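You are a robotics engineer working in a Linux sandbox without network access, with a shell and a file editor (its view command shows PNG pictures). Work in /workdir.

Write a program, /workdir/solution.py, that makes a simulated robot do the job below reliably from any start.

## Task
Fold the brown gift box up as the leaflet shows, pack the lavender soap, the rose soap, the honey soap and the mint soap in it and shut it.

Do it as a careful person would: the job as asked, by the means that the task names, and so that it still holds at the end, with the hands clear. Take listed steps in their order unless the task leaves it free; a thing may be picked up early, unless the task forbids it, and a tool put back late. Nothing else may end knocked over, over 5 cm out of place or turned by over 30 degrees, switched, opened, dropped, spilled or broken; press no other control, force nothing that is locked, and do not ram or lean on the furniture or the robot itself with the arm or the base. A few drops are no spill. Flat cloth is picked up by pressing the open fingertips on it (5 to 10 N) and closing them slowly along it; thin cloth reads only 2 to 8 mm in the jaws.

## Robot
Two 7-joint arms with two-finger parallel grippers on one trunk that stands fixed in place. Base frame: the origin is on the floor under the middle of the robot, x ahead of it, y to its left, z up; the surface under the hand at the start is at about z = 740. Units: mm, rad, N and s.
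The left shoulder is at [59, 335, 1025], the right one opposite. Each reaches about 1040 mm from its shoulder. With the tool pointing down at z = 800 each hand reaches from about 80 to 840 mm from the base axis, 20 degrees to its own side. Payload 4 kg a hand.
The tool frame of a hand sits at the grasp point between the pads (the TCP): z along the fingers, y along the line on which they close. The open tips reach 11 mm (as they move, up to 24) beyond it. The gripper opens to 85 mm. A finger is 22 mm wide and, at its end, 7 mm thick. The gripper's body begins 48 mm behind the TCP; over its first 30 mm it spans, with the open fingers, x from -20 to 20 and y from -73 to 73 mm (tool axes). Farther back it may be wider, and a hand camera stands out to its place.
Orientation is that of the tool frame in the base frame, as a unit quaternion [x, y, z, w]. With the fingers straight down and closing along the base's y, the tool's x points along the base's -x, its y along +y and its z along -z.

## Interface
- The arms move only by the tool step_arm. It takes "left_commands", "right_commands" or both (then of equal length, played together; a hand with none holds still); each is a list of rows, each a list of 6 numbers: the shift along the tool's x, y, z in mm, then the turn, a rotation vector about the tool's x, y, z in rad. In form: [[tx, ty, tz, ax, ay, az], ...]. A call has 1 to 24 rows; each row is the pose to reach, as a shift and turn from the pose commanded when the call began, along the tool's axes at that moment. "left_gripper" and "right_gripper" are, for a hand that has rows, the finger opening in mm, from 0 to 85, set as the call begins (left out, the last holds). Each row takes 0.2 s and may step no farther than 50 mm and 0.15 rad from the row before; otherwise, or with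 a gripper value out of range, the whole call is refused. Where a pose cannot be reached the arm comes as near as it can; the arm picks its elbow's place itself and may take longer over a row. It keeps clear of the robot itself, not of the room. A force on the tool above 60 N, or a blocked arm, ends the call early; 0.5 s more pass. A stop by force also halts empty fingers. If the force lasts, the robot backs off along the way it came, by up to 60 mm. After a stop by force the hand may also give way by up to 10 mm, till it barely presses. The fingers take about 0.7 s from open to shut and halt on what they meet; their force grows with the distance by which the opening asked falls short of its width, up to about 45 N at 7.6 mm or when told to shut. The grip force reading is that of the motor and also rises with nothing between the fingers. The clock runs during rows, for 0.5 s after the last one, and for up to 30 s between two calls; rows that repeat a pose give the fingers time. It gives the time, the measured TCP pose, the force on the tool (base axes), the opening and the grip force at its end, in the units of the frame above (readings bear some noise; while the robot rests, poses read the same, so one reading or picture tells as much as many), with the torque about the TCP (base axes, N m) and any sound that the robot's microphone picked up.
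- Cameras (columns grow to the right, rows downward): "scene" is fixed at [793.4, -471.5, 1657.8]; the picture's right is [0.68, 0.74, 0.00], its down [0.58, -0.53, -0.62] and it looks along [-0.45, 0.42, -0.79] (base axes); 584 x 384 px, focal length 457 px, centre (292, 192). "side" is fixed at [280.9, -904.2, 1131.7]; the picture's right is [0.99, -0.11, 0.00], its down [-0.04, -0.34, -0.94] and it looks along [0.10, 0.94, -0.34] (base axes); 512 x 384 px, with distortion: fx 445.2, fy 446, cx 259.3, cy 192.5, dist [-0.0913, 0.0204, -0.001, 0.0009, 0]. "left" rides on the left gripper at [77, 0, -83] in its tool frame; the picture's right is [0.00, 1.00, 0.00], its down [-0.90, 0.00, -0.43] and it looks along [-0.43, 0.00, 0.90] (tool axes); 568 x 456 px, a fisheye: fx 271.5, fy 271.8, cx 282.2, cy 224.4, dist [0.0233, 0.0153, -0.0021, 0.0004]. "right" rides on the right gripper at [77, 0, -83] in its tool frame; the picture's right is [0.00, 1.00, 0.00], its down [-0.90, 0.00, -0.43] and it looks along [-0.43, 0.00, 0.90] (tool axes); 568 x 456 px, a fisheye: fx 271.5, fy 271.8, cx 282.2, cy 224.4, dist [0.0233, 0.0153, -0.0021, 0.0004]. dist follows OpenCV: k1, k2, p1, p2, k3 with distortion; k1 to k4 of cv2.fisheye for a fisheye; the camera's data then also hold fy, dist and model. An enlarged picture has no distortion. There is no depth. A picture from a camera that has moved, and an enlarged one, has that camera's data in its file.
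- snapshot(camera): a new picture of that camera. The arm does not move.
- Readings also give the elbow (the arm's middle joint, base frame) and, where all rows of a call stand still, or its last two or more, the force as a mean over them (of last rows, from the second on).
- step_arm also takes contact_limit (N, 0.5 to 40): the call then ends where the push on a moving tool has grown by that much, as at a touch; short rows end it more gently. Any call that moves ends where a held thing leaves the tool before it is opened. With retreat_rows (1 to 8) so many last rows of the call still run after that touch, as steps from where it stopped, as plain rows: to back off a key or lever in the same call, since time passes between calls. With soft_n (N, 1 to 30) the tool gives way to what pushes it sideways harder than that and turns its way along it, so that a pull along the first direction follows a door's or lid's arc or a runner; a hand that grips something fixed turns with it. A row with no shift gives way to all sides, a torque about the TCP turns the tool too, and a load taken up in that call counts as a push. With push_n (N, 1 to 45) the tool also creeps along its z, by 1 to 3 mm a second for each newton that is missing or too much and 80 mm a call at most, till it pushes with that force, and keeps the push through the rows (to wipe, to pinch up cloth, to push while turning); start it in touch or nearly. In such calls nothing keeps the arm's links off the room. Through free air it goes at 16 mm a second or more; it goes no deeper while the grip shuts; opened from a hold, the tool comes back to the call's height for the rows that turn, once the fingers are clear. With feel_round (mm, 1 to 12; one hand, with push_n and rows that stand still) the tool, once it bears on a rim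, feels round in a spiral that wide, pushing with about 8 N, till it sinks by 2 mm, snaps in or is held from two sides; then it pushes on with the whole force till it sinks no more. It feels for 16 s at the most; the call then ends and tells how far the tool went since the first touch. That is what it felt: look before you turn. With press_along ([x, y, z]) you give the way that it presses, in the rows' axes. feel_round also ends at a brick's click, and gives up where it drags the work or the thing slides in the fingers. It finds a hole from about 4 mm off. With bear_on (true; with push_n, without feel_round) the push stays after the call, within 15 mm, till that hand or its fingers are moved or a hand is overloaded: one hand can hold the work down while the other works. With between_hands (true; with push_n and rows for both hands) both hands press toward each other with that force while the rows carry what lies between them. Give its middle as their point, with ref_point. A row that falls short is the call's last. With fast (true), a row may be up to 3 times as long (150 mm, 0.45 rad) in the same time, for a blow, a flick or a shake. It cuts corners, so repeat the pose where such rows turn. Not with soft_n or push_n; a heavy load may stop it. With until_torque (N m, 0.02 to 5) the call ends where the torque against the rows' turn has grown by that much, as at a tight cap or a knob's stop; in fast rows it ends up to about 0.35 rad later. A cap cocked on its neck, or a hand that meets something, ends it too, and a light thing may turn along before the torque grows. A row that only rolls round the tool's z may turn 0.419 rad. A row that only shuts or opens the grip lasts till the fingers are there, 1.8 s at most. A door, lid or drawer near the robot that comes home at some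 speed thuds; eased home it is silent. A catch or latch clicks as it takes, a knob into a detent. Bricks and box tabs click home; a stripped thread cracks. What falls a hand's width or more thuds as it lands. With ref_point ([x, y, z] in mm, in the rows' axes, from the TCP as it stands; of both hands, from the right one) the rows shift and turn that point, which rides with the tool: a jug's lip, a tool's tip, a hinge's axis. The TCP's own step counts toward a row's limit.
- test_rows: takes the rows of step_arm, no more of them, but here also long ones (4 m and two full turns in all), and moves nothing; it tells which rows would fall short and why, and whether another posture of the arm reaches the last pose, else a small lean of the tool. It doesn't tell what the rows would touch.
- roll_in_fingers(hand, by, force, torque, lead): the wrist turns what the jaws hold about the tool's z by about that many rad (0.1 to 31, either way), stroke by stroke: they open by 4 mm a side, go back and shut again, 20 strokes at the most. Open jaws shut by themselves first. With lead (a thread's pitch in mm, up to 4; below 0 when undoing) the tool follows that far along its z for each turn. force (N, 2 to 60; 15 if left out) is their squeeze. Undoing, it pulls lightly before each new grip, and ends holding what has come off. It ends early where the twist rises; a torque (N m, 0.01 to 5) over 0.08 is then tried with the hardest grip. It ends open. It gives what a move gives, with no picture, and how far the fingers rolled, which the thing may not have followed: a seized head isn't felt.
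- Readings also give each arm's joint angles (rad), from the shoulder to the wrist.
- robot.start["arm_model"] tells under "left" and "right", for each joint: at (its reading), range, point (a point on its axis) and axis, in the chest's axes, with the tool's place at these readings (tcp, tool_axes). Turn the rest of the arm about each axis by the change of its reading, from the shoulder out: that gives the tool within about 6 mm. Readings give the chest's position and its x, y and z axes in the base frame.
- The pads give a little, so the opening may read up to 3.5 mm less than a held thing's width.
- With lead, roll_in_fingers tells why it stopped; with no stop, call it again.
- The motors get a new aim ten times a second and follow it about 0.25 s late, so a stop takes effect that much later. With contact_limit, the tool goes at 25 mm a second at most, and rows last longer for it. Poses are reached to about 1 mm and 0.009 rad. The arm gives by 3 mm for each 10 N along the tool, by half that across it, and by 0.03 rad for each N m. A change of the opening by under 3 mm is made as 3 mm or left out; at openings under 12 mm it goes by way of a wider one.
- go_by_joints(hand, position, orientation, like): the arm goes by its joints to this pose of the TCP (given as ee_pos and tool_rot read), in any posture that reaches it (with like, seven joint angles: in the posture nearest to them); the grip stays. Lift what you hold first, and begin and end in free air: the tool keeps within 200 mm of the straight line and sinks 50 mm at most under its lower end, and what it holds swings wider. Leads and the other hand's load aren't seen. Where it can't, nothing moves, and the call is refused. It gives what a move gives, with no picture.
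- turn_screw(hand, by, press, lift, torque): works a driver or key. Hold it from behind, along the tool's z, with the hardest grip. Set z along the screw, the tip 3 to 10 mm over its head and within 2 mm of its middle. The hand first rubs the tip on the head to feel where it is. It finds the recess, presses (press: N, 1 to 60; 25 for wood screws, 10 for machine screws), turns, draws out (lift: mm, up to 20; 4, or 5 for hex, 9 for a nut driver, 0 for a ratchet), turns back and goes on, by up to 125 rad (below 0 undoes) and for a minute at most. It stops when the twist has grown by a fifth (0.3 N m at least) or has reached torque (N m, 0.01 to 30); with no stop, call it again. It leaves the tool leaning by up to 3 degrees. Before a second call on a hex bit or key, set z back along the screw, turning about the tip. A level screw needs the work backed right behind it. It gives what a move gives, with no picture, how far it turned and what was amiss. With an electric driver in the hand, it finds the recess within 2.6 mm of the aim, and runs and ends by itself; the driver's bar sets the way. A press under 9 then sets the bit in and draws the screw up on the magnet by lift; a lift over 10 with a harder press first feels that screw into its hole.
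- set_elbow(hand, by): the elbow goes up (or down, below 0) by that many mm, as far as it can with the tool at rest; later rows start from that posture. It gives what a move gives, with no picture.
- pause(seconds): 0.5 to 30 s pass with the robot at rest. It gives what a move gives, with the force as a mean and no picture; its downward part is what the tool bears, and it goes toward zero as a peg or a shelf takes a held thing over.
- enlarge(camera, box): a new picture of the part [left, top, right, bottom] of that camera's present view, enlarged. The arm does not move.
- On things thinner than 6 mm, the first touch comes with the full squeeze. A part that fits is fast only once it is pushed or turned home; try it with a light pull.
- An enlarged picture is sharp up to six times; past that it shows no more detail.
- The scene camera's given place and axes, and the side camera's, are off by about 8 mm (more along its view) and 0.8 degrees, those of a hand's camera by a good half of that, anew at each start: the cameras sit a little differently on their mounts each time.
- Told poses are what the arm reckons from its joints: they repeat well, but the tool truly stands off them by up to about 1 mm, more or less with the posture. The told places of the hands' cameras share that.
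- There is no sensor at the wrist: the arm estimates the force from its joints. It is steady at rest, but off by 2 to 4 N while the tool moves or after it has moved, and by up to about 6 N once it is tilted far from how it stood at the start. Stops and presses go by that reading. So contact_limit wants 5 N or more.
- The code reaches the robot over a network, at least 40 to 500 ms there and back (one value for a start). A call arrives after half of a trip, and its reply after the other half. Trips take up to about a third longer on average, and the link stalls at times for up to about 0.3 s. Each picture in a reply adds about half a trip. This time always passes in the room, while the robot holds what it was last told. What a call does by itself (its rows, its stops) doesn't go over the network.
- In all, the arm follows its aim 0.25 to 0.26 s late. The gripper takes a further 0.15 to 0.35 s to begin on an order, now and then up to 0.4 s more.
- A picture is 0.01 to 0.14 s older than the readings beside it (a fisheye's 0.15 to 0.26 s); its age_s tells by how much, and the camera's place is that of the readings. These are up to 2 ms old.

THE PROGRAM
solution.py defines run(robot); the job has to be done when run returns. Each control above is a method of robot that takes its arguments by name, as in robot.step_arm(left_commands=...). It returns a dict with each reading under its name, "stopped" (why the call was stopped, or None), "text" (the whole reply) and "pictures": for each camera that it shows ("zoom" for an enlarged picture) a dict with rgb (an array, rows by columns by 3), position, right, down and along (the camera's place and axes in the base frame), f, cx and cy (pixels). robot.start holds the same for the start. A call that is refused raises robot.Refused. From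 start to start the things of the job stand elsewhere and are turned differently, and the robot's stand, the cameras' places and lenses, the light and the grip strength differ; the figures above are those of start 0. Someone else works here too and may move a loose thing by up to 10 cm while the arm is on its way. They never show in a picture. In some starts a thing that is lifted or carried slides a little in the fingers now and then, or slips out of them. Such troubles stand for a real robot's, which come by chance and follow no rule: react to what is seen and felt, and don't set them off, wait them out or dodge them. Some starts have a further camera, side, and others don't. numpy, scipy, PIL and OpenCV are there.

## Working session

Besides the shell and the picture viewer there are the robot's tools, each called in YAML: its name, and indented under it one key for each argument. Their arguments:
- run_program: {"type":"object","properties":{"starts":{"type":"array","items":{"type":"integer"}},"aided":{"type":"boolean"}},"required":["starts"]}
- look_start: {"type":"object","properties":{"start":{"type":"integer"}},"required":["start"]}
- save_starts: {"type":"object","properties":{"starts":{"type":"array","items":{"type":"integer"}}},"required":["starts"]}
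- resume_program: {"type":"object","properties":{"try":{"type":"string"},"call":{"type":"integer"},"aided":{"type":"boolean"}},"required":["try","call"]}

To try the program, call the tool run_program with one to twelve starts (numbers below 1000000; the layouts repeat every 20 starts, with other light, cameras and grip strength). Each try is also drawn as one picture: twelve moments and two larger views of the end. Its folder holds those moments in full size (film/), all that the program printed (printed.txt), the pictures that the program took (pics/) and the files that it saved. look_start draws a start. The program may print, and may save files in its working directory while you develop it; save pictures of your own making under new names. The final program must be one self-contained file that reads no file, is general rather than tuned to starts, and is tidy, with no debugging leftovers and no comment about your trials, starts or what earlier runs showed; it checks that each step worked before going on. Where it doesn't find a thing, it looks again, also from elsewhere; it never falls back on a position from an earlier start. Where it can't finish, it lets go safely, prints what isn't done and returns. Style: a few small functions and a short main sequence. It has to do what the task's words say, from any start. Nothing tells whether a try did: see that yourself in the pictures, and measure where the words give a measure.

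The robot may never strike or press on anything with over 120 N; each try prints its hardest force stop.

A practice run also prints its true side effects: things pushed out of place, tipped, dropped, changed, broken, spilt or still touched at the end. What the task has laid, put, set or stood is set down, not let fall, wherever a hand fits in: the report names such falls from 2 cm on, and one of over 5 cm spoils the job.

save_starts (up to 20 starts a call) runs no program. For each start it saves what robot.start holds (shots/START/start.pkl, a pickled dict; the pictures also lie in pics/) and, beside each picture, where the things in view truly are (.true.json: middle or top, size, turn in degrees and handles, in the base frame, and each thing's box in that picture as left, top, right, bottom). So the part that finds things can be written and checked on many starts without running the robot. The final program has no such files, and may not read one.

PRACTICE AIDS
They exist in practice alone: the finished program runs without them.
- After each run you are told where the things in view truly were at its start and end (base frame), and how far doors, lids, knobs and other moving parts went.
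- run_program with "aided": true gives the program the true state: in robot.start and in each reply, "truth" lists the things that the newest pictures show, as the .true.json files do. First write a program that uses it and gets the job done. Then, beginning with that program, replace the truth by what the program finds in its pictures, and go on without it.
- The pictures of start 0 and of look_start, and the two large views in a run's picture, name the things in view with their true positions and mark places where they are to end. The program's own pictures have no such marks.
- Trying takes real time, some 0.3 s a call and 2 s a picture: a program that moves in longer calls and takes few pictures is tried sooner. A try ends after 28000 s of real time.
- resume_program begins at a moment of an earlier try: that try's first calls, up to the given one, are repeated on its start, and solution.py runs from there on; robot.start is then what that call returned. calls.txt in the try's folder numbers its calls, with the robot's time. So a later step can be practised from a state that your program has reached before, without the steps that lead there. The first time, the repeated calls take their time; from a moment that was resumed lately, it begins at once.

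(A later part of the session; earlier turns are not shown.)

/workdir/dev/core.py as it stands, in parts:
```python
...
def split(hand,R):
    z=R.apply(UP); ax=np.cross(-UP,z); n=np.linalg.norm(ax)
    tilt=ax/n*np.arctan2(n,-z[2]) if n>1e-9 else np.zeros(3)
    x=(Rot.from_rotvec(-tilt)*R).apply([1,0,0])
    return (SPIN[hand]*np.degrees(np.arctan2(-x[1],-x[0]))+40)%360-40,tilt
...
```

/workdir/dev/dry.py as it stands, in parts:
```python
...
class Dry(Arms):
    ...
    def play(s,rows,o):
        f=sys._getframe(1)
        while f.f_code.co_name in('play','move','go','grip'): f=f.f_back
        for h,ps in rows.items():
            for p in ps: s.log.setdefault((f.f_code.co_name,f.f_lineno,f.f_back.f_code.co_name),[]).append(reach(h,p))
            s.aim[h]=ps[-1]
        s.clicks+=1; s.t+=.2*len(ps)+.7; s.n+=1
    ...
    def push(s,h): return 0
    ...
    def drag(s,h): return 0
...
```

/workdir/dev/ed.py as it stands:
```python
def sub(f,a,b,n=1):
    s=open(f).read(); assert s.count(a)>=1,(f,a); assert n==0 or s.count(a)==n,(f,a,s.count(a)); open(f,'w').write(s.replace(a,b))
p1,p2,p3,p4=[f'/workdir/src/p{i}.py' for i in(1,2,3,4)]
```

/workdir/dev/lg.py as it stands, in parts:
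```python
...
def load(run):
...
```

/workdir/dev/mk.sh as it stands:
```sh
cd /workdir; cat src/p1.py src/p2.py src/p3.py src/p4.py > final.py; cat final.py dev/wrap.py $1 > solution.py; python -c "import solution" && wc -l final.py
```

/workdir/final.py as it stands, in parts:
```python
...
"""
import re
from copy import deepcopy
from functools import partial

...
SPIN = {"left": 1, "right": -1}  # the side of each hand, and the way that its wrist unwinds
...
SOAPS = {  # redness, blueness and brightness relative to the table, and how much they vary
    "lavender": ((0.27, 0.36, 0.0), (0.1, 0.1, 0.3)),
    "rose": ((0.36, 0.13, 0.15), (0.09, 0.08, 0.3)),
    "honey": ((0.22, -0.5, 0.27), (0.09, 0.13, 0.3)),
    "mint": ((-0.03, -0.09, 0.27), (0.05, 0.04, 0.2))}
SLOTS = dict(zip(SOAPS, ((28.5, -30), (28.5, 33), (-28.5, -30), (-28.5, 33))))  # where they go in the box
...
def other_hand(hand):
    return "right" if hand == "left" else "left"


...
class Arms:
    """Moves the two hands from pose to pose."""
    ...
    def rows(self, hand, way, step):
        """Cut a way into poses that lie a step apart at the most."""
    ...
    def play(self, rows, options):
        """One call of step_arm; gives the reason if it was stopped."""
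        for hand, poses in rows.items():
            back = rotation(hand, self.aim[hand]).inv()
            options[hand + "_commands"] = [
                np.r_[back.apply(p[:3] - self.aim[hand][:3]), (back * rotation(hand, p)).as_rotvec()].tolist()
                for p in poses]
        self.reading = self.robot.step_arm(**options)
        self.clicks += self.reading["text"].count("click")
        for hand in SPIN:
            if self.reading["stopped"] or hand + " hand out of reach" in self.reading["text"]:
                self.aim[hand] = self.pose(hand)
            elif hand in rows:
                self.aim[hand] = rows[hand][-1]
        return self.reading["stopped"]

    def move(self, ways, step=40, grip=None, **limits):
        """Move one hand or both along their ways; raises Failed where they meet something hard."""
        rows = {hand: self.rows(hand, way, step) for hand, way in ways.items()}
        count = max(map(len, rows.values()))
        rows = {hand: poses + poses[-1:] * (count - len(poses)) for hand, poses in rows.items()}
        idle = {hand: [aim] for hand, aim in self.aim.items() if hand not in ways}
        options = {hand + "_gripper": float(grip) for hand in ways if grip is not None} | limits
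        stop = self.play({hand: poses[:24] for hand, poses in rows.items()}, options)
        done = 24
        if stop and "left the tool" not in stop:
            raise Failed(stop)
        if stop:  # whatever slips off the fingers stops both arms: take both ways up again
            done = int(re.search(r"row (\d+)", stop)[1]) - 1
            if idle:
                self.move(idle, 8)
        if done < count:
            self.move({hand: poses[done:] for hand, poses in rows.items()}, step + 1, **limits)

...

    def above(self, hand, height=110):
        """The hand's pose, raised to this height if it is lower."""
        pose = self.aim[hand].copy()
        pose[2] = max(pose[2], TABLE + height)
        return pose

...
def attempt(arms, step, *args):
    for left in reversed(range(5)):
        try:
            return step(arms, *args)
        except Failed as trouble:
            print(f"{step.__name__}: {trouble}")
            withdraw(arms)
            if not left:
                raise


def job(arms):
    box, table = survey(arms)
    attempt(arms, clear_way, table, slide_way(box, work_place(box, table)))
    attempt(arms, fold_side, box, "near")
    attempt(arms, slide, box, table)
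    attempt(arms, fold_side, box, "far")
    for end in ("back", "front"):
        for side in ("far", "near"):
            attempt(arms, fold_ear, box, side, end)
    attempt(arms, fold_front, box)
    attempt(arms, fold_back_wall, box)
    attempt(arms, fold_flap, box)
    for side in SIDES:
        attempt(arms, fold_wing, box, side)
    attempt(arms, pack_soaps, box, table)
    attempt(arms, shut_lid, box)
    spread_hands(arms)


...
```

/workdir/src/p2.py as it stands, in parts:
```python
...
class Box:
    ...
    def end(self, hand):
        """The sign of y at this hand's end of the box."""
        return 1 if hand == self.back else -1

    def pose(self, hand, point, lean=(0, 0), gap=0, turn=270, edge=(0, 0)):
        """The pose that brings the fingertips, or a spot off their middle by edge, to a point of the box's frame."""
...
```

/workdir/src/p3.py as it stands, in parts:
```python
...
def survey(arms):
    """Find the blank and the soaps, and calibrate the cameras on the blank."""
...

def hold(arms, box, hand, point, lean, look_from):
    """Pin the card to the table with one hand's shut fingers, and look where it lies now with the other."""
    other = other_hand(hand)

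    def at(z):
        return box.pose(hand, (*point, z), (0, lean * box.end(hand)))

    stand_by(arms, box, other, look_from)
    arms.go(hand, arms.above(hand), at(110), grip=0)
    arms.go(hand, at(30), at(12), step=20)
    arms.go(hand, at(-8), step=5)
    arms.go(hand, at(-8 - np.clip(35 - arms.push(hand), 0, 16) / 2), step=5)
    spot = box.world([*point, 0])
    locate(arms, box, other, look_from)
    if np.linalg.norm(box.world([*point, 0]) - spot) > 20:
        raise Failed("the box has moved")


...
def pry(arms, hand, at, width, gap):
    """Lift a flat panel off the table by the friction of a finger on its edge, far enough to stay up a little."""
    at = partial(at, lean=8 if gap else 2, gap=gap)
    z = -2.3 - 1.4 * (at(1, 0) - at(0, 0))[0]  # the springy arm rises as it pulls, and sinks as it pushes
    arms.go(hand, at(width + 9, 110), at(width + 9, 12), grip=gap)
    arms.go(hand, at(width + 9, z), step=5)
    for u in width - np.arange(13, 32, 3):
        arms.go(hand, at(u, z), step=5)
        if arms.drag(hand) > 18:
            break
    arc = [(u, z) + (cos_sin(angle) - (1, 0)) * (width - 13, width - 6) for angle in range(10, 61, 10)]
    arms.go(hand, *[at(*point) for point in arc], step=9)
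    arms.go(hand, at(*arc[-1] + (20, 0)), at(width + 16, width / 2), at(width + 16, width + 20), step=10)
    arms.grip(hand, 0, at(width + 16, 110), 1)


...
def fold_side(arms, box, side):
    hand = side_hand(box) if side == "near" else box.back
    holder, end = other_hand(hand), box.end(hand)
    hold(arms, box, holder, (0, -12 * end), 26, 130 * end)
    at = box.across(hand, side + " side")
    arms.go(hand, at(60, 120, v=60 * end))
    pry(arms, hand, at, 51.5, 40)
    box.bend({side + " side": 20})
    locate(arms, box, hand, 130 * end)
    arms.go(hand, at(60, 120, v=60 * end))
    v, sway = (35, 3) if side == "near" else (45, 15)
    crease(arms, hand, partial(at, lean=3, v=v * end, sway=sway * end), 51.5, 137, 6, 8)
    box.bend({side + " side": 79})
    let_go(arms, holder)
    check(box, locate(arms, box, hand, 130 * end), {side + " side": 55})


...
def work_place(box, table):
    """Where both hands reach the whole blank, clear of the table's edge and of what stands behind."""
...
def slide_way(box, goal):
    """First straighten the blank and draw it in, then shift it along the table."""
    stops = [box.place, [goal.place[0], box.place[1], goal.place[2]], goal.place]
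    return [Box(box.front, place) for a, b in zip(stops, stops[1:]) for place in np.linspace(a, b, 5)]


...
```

```bash
cd /workdir && cat dev/wrap.py; cat dev/l3.py; python - <<'E'
import pickle,re
L=pickle.load(open('runs/038_start32/log.pkl','rb'))
print(type(L),len(L)); print(L[1].keys() if isinstance(L[1],dict) else L[1])
E
```

```text
# ---- dev logging
import pickle, sys
LOGGER = []
class Logged:
    def __init__(s, robot): s.r = robot; s.start = robot.start; s.Refused = robot.Refused; s.log = []; s.truth = {}; LOGGER.append(s); s.note(robot.start, 'start', {})
    def __getattr__(s, name):
        def call(**k):
            rep = getattr(s.r, name)(**k); s.note(rep, name, k); return rep
        return call
    def note(s, rep, name, k):
        f = sys._getframe(2); stack = []; state = {}
        while f and f.f_code.co_name != 'run':
            stack.append((f.f_code.co_name, f.f_lineno))
            for v in f.f_locals.values():
                if isinstance(v, Box) and v is f.f_locals.get('box'): state['box'] = (v.front, v.place.tolist(), dict(v.angles), sorted(v.loose))
                if isinstance(v, Arms) and hasattr(v, 'mount'): state['mount'] = {h: m.tolist() for h, m in v.mount.items()}; state['aim'] = {h: p.tolist() for h, p in v.aim.items()}
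                if isinstance(v, Table): state['soaps'] = {n: p.tolist() for n, p in v.soaps.items()}; state['edge'] = v.edge
            f = f.f_back
        s.truth.update({t['name']: round(t['now']) for t in rep.get('truth') or [] if 'now' in t})
        e = {k: v for k, v in rep.items() if k != 'pictures'}
        if name == 'snapshot': e['picture'] = {**rep['pictures'][k['camera']], 'hand': k['camera']}; e['picture']['rgb'] = cv2.imencode('.png', e['picture']['rgb'])[1]
        s.log.append(e | state | {'call': name, 'stack': stack})
inner_run = run
def run(robot):
    r = Logged(robot)
    try: (globals().get('dev_run') or inner_run)(r)
    finally: pickle.dump(r.log, open('log.pkl', 'wb'))
import sys; sys.path.insert(0,'dev'); from lg import *
exec(''.join(open(f'src/p{i}.py').read() for i in(1,2)))
import os
np.set_printoptions(precision=1,suppress=True,linewidth=200)
rows=[]
for run in [os.path.basename(d) for a in sys.argv[1:] for d in sorted(glob.glob(f'runs/{a}*'))]:
    L=load(run)
    P=[i for i,e in enumerate(L) if e['where'].startswith('pry')]
    for i in [i for i in P if i+1 not in P]:
        j=i
        while j-1 in P: j-=1
        e=L[i-3]; box=Box(e['box'][0],e['place']); A=box.axes().T
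        h=max(SPIN,key=lambda h:np.linalg.norm(np.subtract(L[i][h+'_ee_pos'],e[h+'_ee_pos'])))
        tip=box.local(e[h+'_ee_pos']); kind=e['step'][5:]+('' if 'flap' in e['step'] else ' near' if tip[0]>0 else ' far')
        ch={k:(L[i-2]['q'][k],v) for k,v in L[i]['q'].items() if abs(v-e['q'].get(k,0))>8}
        f0=np.array(L[j][h+'_ft_force'])@A; f=np.array(e[h+'_ft_force'])@A; g=np.array(e[other_hand(h)+'_ft_force'])@A; g0=np.array(L[j][other_hand(h)+'_ft_force'])@A
        rows.append((kind,bool(ch),run[2:].replace('_start','/'),i-j-4,f'f {f[0]:.0f} {f[1]:.0f} {f[2]:.0f}',f'hold {g0[2]:.0f}>{g[2]:.0f} lat {g[0]-g0[0]:.0f}',f"slid {np.linalg.norm(L[i]['place'][:2]-L[j]['place'][:2]):.0f}",*[f'{a}>{b}' for a,b in ch.values()]))
for r in sorted(rows): print(*r)
<class 'list'> 362
dict_keys(['stopped', 'text', 'time', 'left_ee_pos', 'left_tool_rot', 'left_ft_force', 'left_ft_torque', 'left_finger_gap', 'left_grip_force', 'left_joint angles', 'left_elbow', 'right_ee_pos', 'right_tool_rot', 'right_ft_force', 'right_ft_torque', 'right_finger_gap', 'right_grip_force', 'right_joint angles', 'right_elbow', "left joints allow a turn about the tool's z of", "right joints allow a turn about the tool's z of", 'chest position', 'chest axes', 'truth', 'mount', 'aim', 'call', 'stack'])
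```

```bash
cd /workdir; ls runs | tail -20
```

```text
035_start0
035_start13
035_start6
035_start9
036_start0
036_start13
036_start9
037_start27
037_start28
037_start37
037_start39
038_start22
038_start25
038_start30
038_start31
038_start32
038_start34
038_start35
038_start36
038_start38
```

```bash
cd /workdir && python - <<'E'
import pickle,re,glob
seen=set()
for d in sorted(glob.glob('runs/03[5-8]_*')):
    try: L=pickle.load(open(d+'/log.pkl','rb'))
    except Exception as e: continue
    for i,e in enumerate(L):
        t=e.get('text','')
        if e.get('stopped') or 'out of reach' in t:
            key=re.sub(r'[\d.]+','#',t.split('\n')[0])[:80]
            if key in seen: continue
            seen.add(key)
            print(d,i,repr(e.get('stopped')),'\n   ',t[:500].replace('\n',' | '))
E
python dev/l3.py 037 038 | grep -i "side"
```

```text
runs/038_start22 382 'stopped in row 4 (left hand): the held thing left the tool; the commanded pose is now the measured one' 
    time: 680.5 | left_ee_pos: [473.6, 357.1, 851.3] | left_tool_rot: [1.0, -0.025, 0.001, -0.001] | left_ft_force: [0.5, -1.0, 0.5] | left_ft_torque: [-0.03, 0.01, 0.07] | left_finger_gap: 36.0 | left_grip_force: 0.1 | left_joint angles: [-0.042, 0.503, 0.037, 1.902, -0.024, 0.735, 0.141] | left_elbow: [262.0, 344.1, 1394.1] | right_ee_pos: [450.7, -280.7, 888.9] | right_tool_rot: [-0.707, 0.708, -0.001, -0.001] | right_ft_force: [1.6, 1.8, -0.4] | right_ft_torque: [-0.21, 0.16, -0.03] | right_finger_gap: 0.0 | right_grip_for
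side far False 8/32 1 f -23 -5 2 hold 35>32 lat 6 slid 6
side far False 8/32 1 f -24 -6 1 hold 36>35 lat 7 slid 7
side far False 8/38 7 f -4 -1 7 hold 36>37 lat 3 slid 5
side far True 7/27 3 f -20 -2 -0 hold 36>36 lat 2 slid 2 59>27
side far True 7/28 4 f -19 -0 -1 hold 35>35 lat 2 slid 2 59>27
side far True 7/37 4 f -20 2 -0 hold 34>34 lat 2 slid 4 59>27
side far True 7/39 3 f -18 -1 1 hold 35>36 lat 1 slid 1 58>27
side far True 8/22 4 f -18 -3 -1 hold 35>35 lat 2 slid 4 58>26
side far True 8/25 3 f -19 0 0 hold 34>34 lat 2 slid 3 58>25
side far True 8/30 4 f -20 -1 -0 hold 35>36 lat 2 slid 4 61>27
side far True 8/35 3 f -18 -1 1 hold 36>37 lat 1 slid 2 58>26
side far True 8/36 3 f -18 -2 1 hold 34>35 lat 1 slid 2 58>26
side near False 8/25 7 f 4 -0 8 hold 34>33 lat -9 slid 8
side near False 8/30 4 f 18 -3 10 hold 30>28 lat -6 slid 11
side near False 8/30 4 f 18 -4 11 hold 30>26 lat -7 slid 13
side near False 8/30 4 f 19 -2 10 hold 32>27 lat -6 slid 12
side near False 8/30 5 f 20 -1 12 hold 30>27 lat -10 slid 16
side near False 8/32 4 f 18 -2 10 hold 30>28 lat -5 slid 11
side near True 7/27 6 f 18 2 8 hold 30>25 lat -11 slid 15 57>26
side near True 7/28 3 f 19 1 8 hold 37>34 lat -4 slid 6 54>24
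side near True 7/37 4 f 19 3 10 hold 38>34 lat -5 slid 9 56>25
side near True 7/39 7 f 16 3 8 hold 34>26 lat -14 slid 18 56>25
side near True 8/22 5 f 18 -2 11 hold 33>27 lat -10 slid 13 53>23
side near True 8/25 5 f 18 -2 7 hold 37>30 lat -7 slid 13 53>23
side near True 8/30 4 f 18 -3 11 hold 30>25 lat -7 slid 10 62>28
side near True 8/32 5 f 18 -2 11 hold 30>25 lat -6 slid 15 53>23
side near True 8/35 5 f 19 -2 10 hold 34>28 lat -6 slid 12 54>23
side near True 8/36 7 f 18 1 6 hold 34>28 lat -11 slid 17 55>25
side near True 8/38 4 f 20 1 11 hold 36>34 lat -4 slid 9 53>23
```

```bash
cd /workdir && python - <<'E'
import pickle,re,glob
seen=set()
for d in sorted(glob.glob('runs/03[5-8]_*')):
    try: L=pickle.load(open(d+'/log.pkl','rb'))
    except Exception as e: continue
    for i,e in enumerate(L):
        t=e.get('text','')
        for line in t.split('\n'):
            if re.match(r'(time|left_|right_|left joints|right joints|chest)',line): continue
            key=re.sub(r'[\d.]+','#',line)[:80]
            if key in seen: continue
            seen.add(key)
            print(d,i,repr(e.get('stopped')),'\n   ',line[:400])
E
cat dev/l2.py | head -30; python dev/l2.py 038_start30 10-45
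```

```text
runs/035_start0 3 None 
    taken
runs/036_start0 214 None 
    heard: click, click
runs/038_start22 382 'stopped in row 4 (left hand): the held thing left the tool; the commanded pose is now the measured one' 
    stopped in row 4 (left hand): the held thing left the tool; the commanded pose is now the measured one
runs/038_start32 168 None 
    left hand out of reach, approached as far as the arm can: row 12 (row 12: joint 1, 7 at its end (1 is at the shoulder); short by 8.0 mm and 0.035 rad)
"""l2.py RUN a-b : fingertip (measured and aimed) in the TRUE box frame"""
import sys; sys.path.insert(0,'dev'); from lg import *
exec(''.join(open(f'src/p{i}.py').read() for i in(1,2)))
L=load(sys.argv[1]); a,b=map(int,sys.argv[2].split('-')); np.set_printoptions(precision=1,suppress=True,linewidth=200); last=dict(L[a-1]['q'])
for i in range(a,min(b+1,len(L)-1)):
    e=L[i]
    if e['call']=='snapshot': continue
    box=Box(e['box'][0],e['place']); out=[]
    for h in (box.front,box.back):
        p=np.array(e[h+'_ee_pos']); R=Rotation.from_quat(e[h+'_tool_rot']); tip=p+R.apply([0,0,tip_reach(e[h+'_finger_gap'])])
        aim=np.array(L[i+1]['aim'][h]); ta=aim[:3]+rotation(h,aim).apply([0,0,tip_reach(e[h+'_finger_gap'])])
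        if tip[2]<830: out+=['F' if h==box.front else 'B',box.local(tip),'d',(ta-tip)@box.axes().T,'f',(np.array(e[h+'_ft_force'])@box.axes().T).round().astype(int)]+([f"g{e[h+'_finger_gap']:.0f}"] if e[h+'_finger_gap']>.5 else [])
    print(line(i,e,last),*(['tilt',e['tilt']] if e.get('tilt') else []),*out,*extra(e))Traceback (most recent call last):
  File "/workdir/dev/l2.py", line 8, in <module>
    box=Box(e['box'][0],e['place']); out=[]
            ~^^^^^^^
KeyError: 'box'
```

```bash
cd /workdir && python dev/l2.py 038_start30 20-50 | cut -c1-230; echo;  python dev/l2.py 037_start28 20-48 | cut -c1-230
```

```text
20 32s approach_soap:895  B [-116.1  382.2   86.3] d [0.4 0.3 0.3] f [0 1 0] g85
21 33s approach_soap:897  B [-115.8  382.5   86.6] d [0.1 0.  0. ] f [0 1 0] g85
23 35s pick_soap:907  B [-115.   382.    36.6] d [-0.7  0.5  0.1] f [-1  1  0] g64
24 36s touch:148  B [-115.2  382.3   13.8] d [-0.5  0.2 -0.1] f [-1  1  0] g64
25 38s pick_soap:910  B [-115.2  382.3    9.1] d [-0.5  0.2 -0.1] f [-1  1  0] g40
26 40s pick_soap:914 
27 42s travel:870 
28 43s lower_soap:921  B [-149.2  436.9   68.7] d [-0.3 -0.1  0.3] f [1 2 0] g40
29 46s touch:148  B [-149.1  436.8    9.3] d [-0.4 -0.   0.2] f [0 1 0] g40
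30 48s release_soap:928  B [-149.   436.8   10.3] d [-0.5 -0.   0.2] f [0 1 0] g47
31 49s release_soap:929  B [-149.   436.7   59.8] d [-0.5  0.1  0.2] f [ 0  2 -1] g47
32 50s release_soap:930 
33 51s travel:870 
34 54s travel:870 
35 58s travel:870 
36 59s approach_soap:895  B [-184.5  206.2   86.8] d [-0.2  0.1 -0.2] f [0 1 0] g85
37 60s approach_soap:897  B [-184.5  206.3   86.8] d [-0.3 -0.  -0.2] f [1 1 0] g85
39 61s pick_soap:907  B [-183.5  206.5   36.9] d [-0.   0.3 -0.2] f [0 1 0] g64
40 63s touch:148  B [-183.3  207.2   13.1] d [-0.3 -0.4  0.4] f [-1  1  0] g64
41 66s pick_soap:910  B [-183.6  206.4    8.9] d [0.  0.4 0.1] f [-1  1  0] g40
42 67s pick_soap:914 
43 69s travel:870 
44 70s lower_soap:921  B [-218.4  318.    68.9] d [0.2 0.5 0.1] f [-1  0  0] g40
45 73s touch:148  B [-217.8  318.3    9. ] d [-0.4  0.1  0.5] f [0 1 0] g40
46 75s release_soap:928  B [-217.7  318.3   10.2] d [-0.5  0.1  0.3] f [0 1 0] g47
47 76s release_soap:929  B [-218.   318.1   60. ] d [-0.2  0.4  0. ] f [1 1 0] g47
48 77s release_soap:930 
49 79s stand_by:497 
50 83s hold:508 

20 38s approach_soap:895  B [161.8 388.5  86.4] d [-0.5 -0.5  0.3] f [0 1 0] g85
21 39s approach_soap:897  B [161.6 388.5  86.8] d [-0.3 -0.4 -0.1] f [0 1 0] g85
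23 41s pick_soap:907  B [160.9 387.6  36.4] d [-0.2 -0.6  0.2] f [3 1 1] g64
24 43s touch:148  B [160.7 387.4  13.2] d [-0.  -0.5  0.4] f [1 0 1] g64
25 45s pick_soap:910  B [160.7 387.4   8.8] d [ 0.  -0.5  0.2] f [1 0 0] g40
26 47s pick_soap:914 
27 50s travel:870 
28 51s lower_soap:921  B [ 53.2 538.7  69.4] d [ 0.1 -0.2 -0.4] f [ 1  1 -1] g40
29 54s touch:148  B [ 53.2 539.    9.6] d [ 0.1 -0.5 -0.1] f [3 3 0] g40
30 56s release_soap:928  B [ 53.5 538.9  10.4] d [-0.2 -0.4  0.1] f [3 2 0] g47
31 57s release_soap:929  B [ 53.4 538.5  60.9] d [-0.1 -0.  -0.9] f [ 2  1 -2] g47
32 58s release_soap:930 
33 62s travel:870 
34 63s travel:870 
35 68s travel:870 
36 69s approach_soap:895  F [-104.5 -261.6   86.9] d [-0.8 -0.1 -0.2] f [ 0 -1  1] g85
37 70s approach_soap:897  F [-104.7 -261.5   87.4] d [-0.6 -0.2 -0.7] f [ 1 -1  1] g85
39 72s pick_soap:907  F [-106.7 -262.    36.4] d [-0.2 -0.2  0.2] f [2 1 1] g64
40 74s touch:148  F [-107.  -262.    13.4] d [-0.  -0.2  0.2] f [2 0 0] g64
41 77s pick_soap:910  F [-106.8 -262.     9.3] d [-0.2 -0.3 -0.2] f [1 0 0] g41
42 78s pick_soap:914 
43 81s travel:870 
44 82s lower_soap:921  F [-257.8 -205.1   68.7] d [-0.5  0.   0.4] f [1 0 1] g41
45 86s touch:148  F [-258.5 -205.1    9.7] d [ 0.2 -0.  -0.1] f [ 0 -1  1] g41
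46 87s release_soap:928  F [-258.4 -205.    10.4] d [ 0.2 -0.1  0.2] f [ 0 -1  1] g48
47 89s release_soap:929  F [-258.1 -205.3   60.6] d [-0.1  0.2 -0.5] f [ 1  1 -1] g48
48 90s release_soap:930 
```

```bash
cd /workdir && python dev/l2.py 038_start30 50-175 | grep -E "hold|pry" | cut -c1-230
```

```text
50 83s hold:508 
51 85s hold:509  B [ 0.1 11.9 11.5] d [-0.3  0.1  0.5] f [0 1 1]
52 86s hold:510  B [-0.2 11.8  6.8] d [  0.6   1.5 -14.8] f [ 5  9 24]
53 87s hold:511  B [ 0.  12.5  6.7] d [  0.9   2.1 -20.4] f [ 6 11 31]
58 93s pry:528  F [116.7   0.4  14.6] d [-0.3  0.6  0.1] f [-1  0  1] g40 B [-0.4 12.1  7.3] d [  1.3   2.6 -20.9] f [ 4  9 32]
59 95s pry:529  F [116.4   0.7   3.3] d [ 0.   0.3 -1.6] f [0 0 4] g40 B [-0.5 12.   7.3] d [  1.4   2.6 -20.9] f [ 4  9 32]
60 96s pry:531  F [106.3   1.3   3. ] d [-7.8  0.3 -0.9] f [13 -1  7] g42 B [ 0.8 11.6  6.7] d [  4.2   3.6 -20.3] f [ 2  7 29]
61 97s pry:531  F [105.9   1.3   3. ] d [-9.4  0.7 -0.9] f [15 -2  8] g42 B [ 0.6 11.9  6.9] d [  5.3   3.7 -20.5] f [ 0  5 28]
62 98s pry:531  F [104.8   1.8   2.4] d [-10.4   0.5  -0.2] f [17 -2  8] g43 B [ 0.2 12.2  6.7] d [  6.6   3.8 -20.4] f [-2  4 27]
63 99s pry:531  F [105.3   1.5   2.6] d [-11.7   0.7  -0.4] f [19 -2 10] g43 B [ 1.3 11.8  7. ] d [  7.8   4.  -20.7] f [-2  5 27]
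64 101s pry:535  F [78.7  2.7 40.4] d [0.  0.5 0.7] f [ 1  1 -1] g40 B [ 3.4 11.7  6.8] d [  9.9   3.9 -20.5] f [-4  5 27]
65 104s pry:536  F [136.    4.   74.3] d [-0.   0.1  0. ] f [ 0  0 -1] g40 B [ 3.4 11.6  6.8] d [  9.8   4.  -20.5] f [-4  4 27]
66 105s pry:537  B [ 3.1 12.6  6.8] d [  9.8   4.  -20.5] f [-4  5 27]
82 139s hold:508 
83 140s hold:509  B [ 0.1 13.4 11.7] d [-0.7 -0.3  0.3] f [0 1 0]
84 142s hold:510  B [-0.8 12.9  6.9] d [  0.8   1.5 -14.9] f [ 6  8 22]
85 143s hold:511  B [ 0.  13.1  6.8] d [  0.8   1.7 -21.1] f [ 6 12 32]
90 150s pry:528  F [116.5   2.2  14.9] d [-0.3  0.  -0.1] f [-1  0  0] g40 B [-0.8 13.1  6.7] d [  1.3   2.6 -21. ] f [ 6 10 30]
91 151s pry:529  F [117.    2.7   3.4] d [ 0.1 -0.1 -1.6] f [-1  0  5] g40 B [ 0.  13.4  6.7] d [  1.4   2.7 -21. ] f [ 6  9 30]
92 153s pry:531  F [105.4   2.5   2.7] d [-8.4  0.8 -0.6] f [13 -1  8] g42 B [-0.3 13.2  6.9] d [  3.6   3.7 -21.2] f [ 3  7 29]
93 154s pry:531  F [105.4   2.1   2.9] d [-9.2  1.  -0.7] f [15 -2  9] g43 B [ 0.2 12.9  7. ] d [  5.3   3.9 -21.3] f [ 1  6 27]
94 155s pry:531  F [105.5   1.6   2.8] d [-10.    1.4  -0.6] f [16 -2  9] g43 B [ 0.8 12.5  7. ] d [  6.9   4.1 -21.3] f [ 0  5 26]
95 156s pry:531  F [105.3   2.3   2.4] d [-11.9   1.1  -0.1] f [18 -4 11] g44 B [ 1.2 12.9  7. ] d [  7.4   4.1 -21.3] f [-1  5 26]
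96 158s pry:535  F [78.7  2.8 41.5] d [-0.2  0.2 -0.3] f [ 0 -1  0] g40 B [ 3.4 12.5  6.9] d [  9.7   4.3 -21.2] f [-4  4 26]
97 160s pry:536  F [135.6   3.   74.4] d [ 0.2  0.3 -0.1] f [ 0  0 -1] g40 B [ 3.5 12.5  6.9] d [  9.5   4.2 -21.2] f [-3  4 26]
98 162s pry:537  B [ 3.6 12.4  6.9] d [  9.5   4.3 -21.2] f [-3  4 26]
114 195s hold:508 
115 197s hold:509  B [ 0.6 12.3 11.8] d [-0.6  0.3  0.2] f [1 2 1]
116 198s hold:510  B [-0.2 12.5  7.1] d [  0.7   1.4 -15.1] f [ 4  9 22]
117 199s hold:511  B [-0.4 12.1  7. ] d [  0.9   1.8 -21.6] f [ 6 12 31]
122 206s pry:528  F [117.6   1.5  14.4] d [-0.4  0.   0.4] f [0 0 0] g40 B [-0.5 12.6  6.9] d [  1.6   2.6 -21.5] f [ 5 10 30]
123 207s pry:529  F [116.6   1.8   3.3] d [ 0.6 -0.3 -1.5] f [1 0 5] g40 B [-0.6 12.5  6.9] d [  1.6   2.7 -21.5] f [ 5 10 30]
124 208s pry:531  F [105.3   1.6   2.9] d [-8.3  0.6 -0.8] f [14 -2  9] g42 B [-1.  12.5  6.8] d [  3.9   3.5 -21.3] f [ 2  9 28]
125 209s pry:531  F [105.6   1.1   2.6] d [-9.3  1.  -0.4] f [16 -3 10] g43 B [-0.3 12.   6.9] d [  5.4   3.9 -21.4] f [ 2  7 26]
126 210s pry:531  F [105.4   1.8   2.7] d [-10.2   1.1  -0.5] f [17 -3 11] g43 B [ 0.1 12.3  6.9] d [  6.9   4.3 -21.5] f [ 0  7 27]
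127 211s pry:531  F [105.6   1.7   2.5] d [-11.2   1.   -0.3] f [18 -3 10] g43 B [ 0.9 12.2  6.8] d [  8.3   4.2 -21.4] f [-1  6 28]
128 214s pry:535  F [78.9  1.8 40.3] d [-0.3  0.2  0.9] f [ 0 -1  0] g40 B [ 2.3 11.7  6.9] d [ 10.5   4.2 -21.5] f [-4  5 26]
129 217s pry:536  F [136.4   1.1  74.5] d [-0.5  1.1 -0.2] f [0 0 0] g40 B [ 2.4 11.6  6.9] d [ 10.4   4.2 -21.5] f [-4  5 26]
130 218s pry:537  B [ 2.  12.5  6.9] d [ 10.4   4.2 -21.5] f [-4  5 26]
146 251s hold:508 
147 252s hold:509  B [-0.3 12.5 12. ] d [-0.4  0.7 -0. ] f [0 2 0]
148 254s hold:510  B [ 0.1 11.8  6.9] d [  0.2   1.8 -14.9] f [ 6  8 23]
149 254s hold:511  B [-0.1 12.4  6.7] d [  0.9   2.5 -20.7] f [ 8 10 30]
154 261s pry:528  F [116.3   0.5  14.8] d [0.2 0.4 0. ] f [ 1 -2  2] g40 B [-0.5 11.6  6.7] d [  1.3   3.3 -20.7] f [ 7  9 30]
155 262s pry:529  F [115.7  -0.4   3.3] d [ 0.9  1.3 -1.5] f [ 2 -1  5] g40 B [-0.6 11.5  6.7] d [  1.4   3.4 -20.7] f [ 7  9 30]
156 264s pry:531  F [105.3   1.1   2.8] d [-7.   1.3 -0.7] f [13  0  8] g42 B [-0.5 12.2  7.1] d [  4.9   4.3 -21.1] f [ 1  8 28]
157 264s pry:531  F [105.6   1.5   2.6] d [-9.3  1.3 -0.4] f [15 -1  9] g43 B [ 0.1 12.4  7.1] d [  5.3   4.5 -21.1] f [ 0  8 27]
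158 266s pry:531  F [105.6   1.1   2.6] d [-10.1   1.6  -0.4] f [16 -1  9] g43 B [ 0.9 12.3  6.8] d [  6.7   4.4 -20.8] f [-2  6 27]
159 266s pry:531  F [105.6   0.8   2.5] d [-10.9   1.7  -0.3] f [18  0 11] g43 B [ 1.7 12.1  7. ] d [  8.1   4.5 -21. ] f [-3  6 27]
160 267s pry:531  F [104.8   0.1   2.6] d [-11.7   1.9  -0.3] f [20 -1 12] g44 B [ 1.7 11.9  7.2] d [  9.4   4.2 -21.2] f [-3  4 27]
161 270s pry:535 Rs=2 F [78.3  2.5 40.9] d [0.4 0.6 0.3] f [ 0 -1  0] g40 B [ 4.1 12.7  6.8] d [ 12.    4.4 -20.8] f [-5  3 26]
162 273s pry:536  F [139.5   2.8  74.2] d [-0.5  0.3  0.1] f [-1  0 -1] g40 B [ 4.3 12.6  6.8] d [ 11.9   4.4 -20.8] f [-5  3 26]
163 274s pry:537  B [ 4.3 12.6  6.8] d [ 11.9   4.4 -20.8] f [-5  3 26]
```

```bash
cd /workdir && python - <<'E'
import pickle,re,glob,numpy as np
np.set_printoptions(precision=2,suppress=True,linewidth=200)
L=pickle.load(open('runs/038_start32/log.pkl','rb'))
m=L[0]['arm_model']['left']
print(m if not isinstance(m,dict) else {k:(v if k!='joints' else [ (j['range'],j['axis'],j['point']) for j in v]) for k,v in m.items()})
for i in (0,1,2,6,11,20,60,160,165,166,167,168,169,170,171):
    e=L[i]
    if 'left_joint angles' in e: print(i,e['stack'][:3],np.array(e['left_joint angles']),np.array(e['left_ee_pos']),np.array(L[i+1].get('aim',{}).get('left',[0]))[:3])
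for d in sorted(glob.glob('shots/*/start.pkl')):
    s=pickle.load(open(d,'rb'))
    if min(s['left_joint angles'][1],s['right_joint angles'][1])<0.15 or max(abs(s['left_joint angles'][0]),abs(s['right_joint angles'][0]))>1: print(d,s['left_joint angles'],s['right_joint angles'])
print(len(glob.glob('shots/*/start.pkl')))
E
```

```text
{'at': [2.38412, -0.83968, 1.43571, 1.6441, 0.8306, 1.62159, 2.18376], 'range': [[-3.05433, 3.05433], [-2.19911, 2.19911], [-3.05433, 3.05433], [0.03491, 2.53073], [-3.05433, 3.05433], [-2.04204, 2.04204], [-3.05433, 3.05433]], 'point': [[60.0, 330.0, -128.4], [63.7, 326.1, 0.0], [181.9, 429.1, 140.5], [292.0, 534.4, 285.7], [408.0, 361.8, 301.0], [468.7, 275.1, 306.4], [468.5, 275.0, 139.0]], 'axis': [[0.0, 0.0, -1.0], [0.6871, -0.7266, 0.0], [0.5408, 0.5115, 0.6678], [0.5733, 0.3568, -0.7376], [0.5742, -0.8171, 0.0511], [0.8182, 0.575, -0.0003], [-0.0001, -0.0005, -1.0]], 'slides': [False, False, False, False, False, False, False], 'tcp': [468.5, 274.9, -3.1], 'tool_axes': [[-1.0, 0.0004, 0.0001], [0.0004, 1.0, -0.0005], [-0.0001, -0.0005, -1.0]]}
0 [] [ 2.38 -0.84  1.44  1.64  0.83  1.62  2.18] [ 468.5  274.8 1021.6] [ 468.5  274.8 1021.6]
1 [('play', 113), ('move', 129), ('look_round', 461)] [ 2.67 -0.64  1.79  1.57  0.62  1.44  1.17] [ 469.9  179.6 1020.1] [ 470.  180. 1020.]
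2 [('wait', 158), ('view', 161), ('look_round', 462)] [ 2.66 -0.64  1.79  1.57  0.63  1.44  1.18] [ 469.8  179.7 1020.1] [ 470.  180. 1020.]
6 [('play', 113), ('move', 129), ('look_round', 461)] [ 2.79 -0.43  2.22  1.58  0.35  1.31 -0.36] [ 469.7  190.2 1020.6] [ 470.  190. 1020.]
11 [('play', 113), ('move', 129), ('look_round', 461)] [ 2.63 -0.31  2.43  1.59  0.21  1.32 -1.81] [ 469.7  300.4 1039.8] [ 470.  300. 1040.]
20 [('wait', 158), ('view', 161), ('approach_soap', 897)] [ 2.92 -1.17  2.38  0.72  0.7   1.42 -1.35] [739.9 315.3 837.9] [740.   315.   837.64]
60 [('play', 113), ('touch', 148), ('lower_soap', 924)] [ 2.67 -0.49  2.39  1.94  0.43  0.88 -2.07] [449.6 280.5 890.1] [450. 280. 890.]
165 [('play', 113), ('move', 129), ('go', 141)] [ 2.7  -0.64  2.11  1.99  0.79  0.79 -2.15] [468.6 192.7 871.9] [469.09 192.98 871.72]
166 [('play', 113), ('move', 129), ('go', 141)] [ 2.85 -0.77  2.33  2.05  1.03  0.6  -2.33] [471.5 191.4 788.3] [471.79 191.68 787.72]
167 [('play', 113), ('move', 129), ('go', 141)] [ 2.85 -0.77  2.33  2.05  1.03  0.6  -2.33] [471.6 191.9 788.6] [471.96 191.61 788.  ]
168 [('play', 113), ('move', 129), ('slide', 617)] [ 3.06 -0.66  2.4   2.24  1.14  0.54 -3.06] [390.7 161.8 789.4] [390.7 161.8 789.4]
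169 [('play', 113), ('move', 129), ('move', 138)] [ 3.07 -0.67  2.4   2.23  1.13  0.54 -3.06] [390.2 156.4 790.3] [390.2 156.4 790.3]
170 [('play', 113), ('move', 129), ('go', 141)] [ 3.06 -0.67  2.39  2.23  1.12  0.55 -3.06] [390.8 156.4 790.4] [390.2 156.4 790.3]
171 [('play', 113), ('move', 129), ('go', 141)] [ 2.77 -0.45  2.    2.15  0.7   0.81 -2.7 ] [376.2 157.7 899.8] [375.97 158.15 899.36]
40
```

```bash
cd /workdir && python dev/l2.py 038_start38 60-140 | grep -E "pry" | cut -c1-200; echo; python dev/l2.py 038_start25 14-120 | grep -E "pry" | cut -c1-200 | head -28; python - <<'E'
import pickle,glob,numpy as np
for d in sorted(glob.glob('runs/03[6-8]_*')):
    L=pickle.load(open(d+'/log.pkl','rb'))
    print(d, L[11]['left_joint angles'][:3], L[11]['right_joint angles'][:3], 'min q2', min(e[h+'_joint angles'][1] for e in L if 'left_joint angles' in e for h in('left','right')))
E
```

```text
73 119s pry:528  F [  0.4 -11.4   6.7] d [  0.2  -0.1 -14.7] f [ 3 -5 36] B [117.2   0.9  14.9] d [ 0.3 -0.  -0.1] f [1 0 0] g40
74 120s pry:529  F [  0.4 -11.4   6.7] d [  0.2  -0.1 -14.7] f [ 2 -5 36] B [116.8   1.2   3.3] d [ 0.7 -0.3 -1.5] f [ 1 -1  4] g40
75 122s pry:531  F [  0.4 -11.2   6.7] d [  0.2  -0.2 -14.7] f [ 2 -5 36] B [104.7   0.4   3.1] d [-9.2  0.5 -0.9] f [14 -2  8] g43
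76 123s pry:531  F [  1.3 -10.9   6.7] d [  1.5  -0.4 -14.7] f [ 0 -6 35] B [104.6   0.9   2.7] d [-9.8  0.2 -0.5] f [15  1  8] g43
77 124s pry:531  F [  1.  -10.8   6.7] d [  1.8  -0.4 -14.7] f [ 0 -6 35] B [104.3   1.    2.7] d [-12.4   0.1  -0.4] f [18  1  9] g44
78 125s pry:531  F [  1.5 -11.4   6.6] d [  3.2  -0.6 -14.6] f [-1 -6 34] B [104.7   0.7   2.7] d [-14.   -0.3  -0.4] f [20  1 11] g44
79 127s pry:535 Rs=53 F [  3.4 -10.9   6.7] d [  5.5  -0.9 -14.7] f [-3 -4 33] B [83.9  1.1 43.6] d [-8.  -1.7 -2. ] f [14  3 12] g43
80 130s pry:536 Rs=23 F [  3.5 -10.9   6.7] d [  5.4  -0.9 -14.7] f [-3 -4 34] B [132.2  -1.7  74.5] d [ 0.9  0.1 -0.2] f [-1  0  0] g40
81 131s pry:537  F [  3.5 -10.8   6.7] d [  5.4  -1.  -14.7] f [-3 -4 34]
117 197s pry:528  F [  0.8 -10.5   6.7] d [ -0.3  -0.2 -15.6] f [ 6 -4 36] B [-116.9    2.2   14.9] d [-0.1 -0.8 -0.1] f [1 0 0] g40
118 199s pry:529  F [  0.7 -10.5   6.7] d [ -0.2  -0.2 -15.6] f [ 6 -4 36] B [-118.2    1.2    2.8] d [ 1.2  0.3 -3.7] f [1 1 6] g40
119 200s pry:531  F [  0.8 -11.3   6.7] d [ -0.3  -0.4 -15.6] f [ 6 -4 36] B [-105.4    1.1    3.3] d [10.3 -0.6 -3.9] f [-13  -3   1] g42
120 201s pry:531  F [  0.2 -11.1   6.8] d [ -0.7  -0.6 -15.6] f [ 6 -3 36] B [-105.8    1.5    4. ] d [12.7 -1.  -4.5] f [-14  -3   1] g43
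121 203s pry:531  F [ -0.4 -11.5   6.7] d [ -1.9  -0.3 -15.5] f [ 8 -3 38] B [-105.2    1.     4.4] d [13.1 -2.1 -4.9] f [-14  -2   1] g43
122 204s pry:531 Ls=2 F [ -0.3 -11.5   6.7] d [ -2.   -0.3 -15.5] f [ 8 -3 38] B [-104.8    1.1    4.8] d [15.7 -2.1 -5.3] f [-17  -2   0] g43
123 204s pry:531 Ls=0 F [ -1.6 -11.5   6.7] d [ -2.7  -0.3 -15.5] f [ 8 -3 36] B [-92.   -2.1   5.6] d [ 3.9  1.1 -6.5] f [-4 -1  8] g41
124 205s pry:531  F [ -1.6 -11.5   6.7] d [ -2.7  -0.3 -15.5] f [ 9 -4 38] B [-89.5  -2.1   5.9] d [ 4.4  1.1 -6.8] f [-4 -1  7] g41
125 206s pry:531  F [ -1.6 -11.5   6.7] d [ -2.7  -0.3 -15.5] f [ 8 -3 37] B [-87.   -1.7   5.6] d [ 4.9  0.8 -6.5] f [-4 -1  7] g41
126 208s pry:535  F [ -1.7 -11.5   6.7] d [ -2.6  -0.3 -15.6] f [ 9 -5 36] B [-62.8  -0.4  39.6] d [ 0.  -0.1 -1.1] f [-1  0  0] g40
127 211s pry:536  F [ -1.8 -11.5   6.7] d [ -2.5  -0.3 -15.5] f [ 9 -4 36] B [-129.3   -2.1   75.7] d [ 0.2  0.3 -1.4] f [0 0 0] g40
128 213s pry:537  F [ -1.9 -11.4   6.7] d [ -2.4  -0.4 -15.5] f [ 9 -4 36]

runs/036_start0 [0.284, 0.257, 0.283] [0.335, 0.26, 0.353] min q2 0.148
runs/036_start13 [0.457, 0.267, 0.51] [0.007, 0.26, -0.077] min q2 0.168
runs/036_start9 [0.026, 0.258, -0.052] [0.154, 0.255, 0.105] min q2 0.255
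runs/037_start27 [0.293, 0.257, 0.295] [-0.014, 0.26, -0.108] min q2 0.162Traceback (most recent call last):
  File "/workdir/dev/l2.py", line 8, in <module>
    box=Box(e['box'][0],e['place']); out=[]
            ~^^^^^^^
KeyError: 'box'
Traceback (most recent call last):
  File "<stdin>", line 4, in <module>
KeyError: 'left_joint angles'
```

```bash
cd /workdir && python - <<'E'
exec(open('dev/ed.py').read())
sub(p1,'''    "lavender": ((0.27, 0.36, 0.0), (0.1, 0.1, 0.3)),
    "rose": ((0.36, 0.13, 0.15), (0.09, 0.08, 0.3)),
    "honey": ((0.22, -0.5, 0.27), (0.09, 0.13, 0.3)),
    "mint": ((-0.03, -0.09, 0.27), (0.05, 0.04, 0.2))}''','''    "lavender": ((0.26, 0.35, 0.0), (0.1, 0.11, 0.3)),
    "rose": ((0.36, 0.13, 0.13), (0.11, 0.08, 0.3)),
    "honey": ((0.18, -0.44, 0.24), (0.11, 0.17, 0.3)),
    "mint": ((-0.04, -0.1, 0.26), (0.055, 0.05, 0.2))}''')
sub(p1,'''"""One call of step_arm; gives the reason if it was stopped."""''','''"""One call of step_arm; gives the number of the row at which it ended."""''')
sub(p1,'''        self.clicks += self.reading["text"].count("click")
        for hand in SPIN:
            if self.reading["stopped"] or hand + " hand out of reach" in self.reading["text"]:
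                self.aim[hand] = self.pose(hand)
            elif hand in rows:
                self.aim[hand] = rows[hand][-1]
        return self.reading["stopped"]
''','''        text = self.reading["text"]
        self.clicks += text.count("click")
        cut_short = re.search(r"(?:stopped in|the arm can:) row (\\d+)", text)
        done = int(cut_short[1]) if cut_short else max(map(len, rows.values()))
        for hand in SPIN:
            if self.reading["stopped"] or hand + " hand out of reach" in text:
                self.aim[hand] = self.pose(hand)
            elif hand in rows:
                self.aim[hand] = rows[hand][done - 1]
        return done
''')
sub(p1,'''        stop = self.play({hand: poses[:24] for hand, poses in rows.items()}, options)
        done = 24
''','''        done = self.play({hand: poses[:24] for hand, poses in rows.items()}, options)
        stop = self.reading["stopped"]
''')
sub(p1,'''            done = int(re.search(r"row (\\d+)", stop)[1]) - 1
''','''            done -= 1
''')
sub(p1,'''    def above(self, hand, height=110):''','''    def untwist(self, hand):
        """Swing the shoulder round if it faces backwards, where it would soon meet its stop."""
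        joints = np.array(self.reading[hand + "_joint angles"])
        if abs(joints[0]) > np.pi / 2:
            joints[:3] = joints[:3] * (1, -1, 1) - np.sign(joints[:3]) * (np.pi, 0, np.pi)
            with suppress(self.robot.Refused):
                self.reading = self.robot.go_by_joints(hand=hand, position=self.reading[hand + "_ee_pos"],
                                                       orientation=self.reading[hand + "_tool_rot"], like=list(joints))
                self.aim[hand] = self.pose(hand)

    def above(self, hand, height=110):''')
sub(p1,'import re\nfrom copy','import re\nfrom contextlib import suppress\nfrom copy')
sub(p4,'''    box, table = survey(arms)
''','''    box, table = survey(arms)
    for hand in SPIN:
        arms.untwist(hand)
''')
sub(p4,'reversed(range(5))','reversed(range(8))')
sub(p3,'''def hold(arms, box, hand, point, lean, look_from):
    """Pin the card to the table with one hand's shut fingers, and look where it lies now with the other."""
    other = other_hand(hand)

    def at(z):
        return box.pose(hand, (*point, z), (0, lean * box.end(hand)))
''','''def hold(arms, box, hand, point, lean, look_from, brace=0):
    """Pin the card to the table with one hand's shut fingers, and look where it lies now with the other.

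    With brace, the hand strains that far towards the robot, against a push from there.
    """
    other = other_hand(hand)

    def at(z, strain=0):
        return box.pose(hand, (point[0] + strain, point[1], z - strain / 4), (0, lean * box.end(hand)))
''')
sub(p3,'''at(-8 - np.clip(35 - arms.push(hand), 0, 16) / 2), step=5)''','''at(-8 - np.clip(35 - arms.push(hand), 0, 16) / 2, brace), step=5)''')
sub(p3,'''        if arms.drag(hand) > 18:
            break
''','''        if arms.drag(hand) > 18 + max(arms.push(hand), 0) / 2:  # beyond its friction on the table
            break
        z -= np.clip(4 - arms.push(hand), 0, 4) / 2.5  # lest it climbs over the edge
''')
sub(p3,'''    hold(arms, box, holder, (0, -12 * end), 26, 130 * end)
''','''    hold(arms, box, holder, (0, -12 * end), 26, 130 * end, 12 if side == "near" else 0)
''')
E
awk 'length>120' src/*.py
ls dev/*.py | tr '\n' ' '
cat > dev/s_sides.py <<'E'
def dev_run(robot):
    arms = Arms(robot)
    try:
        box, table = survey(arms)
        for hand in SPIN: arms.untwist(hand)
        attempt(arms, clear_way, table, slide_way(box, work_place(box, table)))
        attempt(arms, fold_side, box, "near")
        attempt(arms, slide, box, table)
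        attempt(arms, fold_side, box, "far")
    except (Failed, robot.Refused) as trouble:
        print("not done:", trouble)
E
sh dev/mk.sh dev/s_sides.py; nproc
```

```text
dev/core.py dev/dry.py dev/e1.py dev/e2.py dev/e3.py dev/e4.py dev/ed.py dev/final_036.py dev/final_037.py dev/geom.py dev/l2.py dev/l3.py dev/l4.py dev/layouts.py dev/lg.py dev/lib.py dev/ov.py dev/r1.py dev/rect.py dev/sim.py dev/steps.py dev/t1.py dev/t10.py dev/t11.py dev/t2.py dev/t3.py dev/t4.py dev/t5.py dev/t6.py dev/t7.py dev/t8.py dev/t9.py dev/tile.py dev/tops.py dev/tops2.py dev/truthcheck.py dev/v1.py dev/v10.py dev/v11.py dev/v12.py dev/v13.py dev/v14.py dev/v15.py dev/v16.py dev/v17.py dev/v18.py dev/v2.py dev/v3.py dev/v4.py dev/v5.py dev/v6.py dev/v7.py dev/v8.py dev/v9.py dev/wrap.py 1050 final.py
2
```

```bash
cd /workdir && sh dev/mk.sh
```

```text
1050 final.py
```

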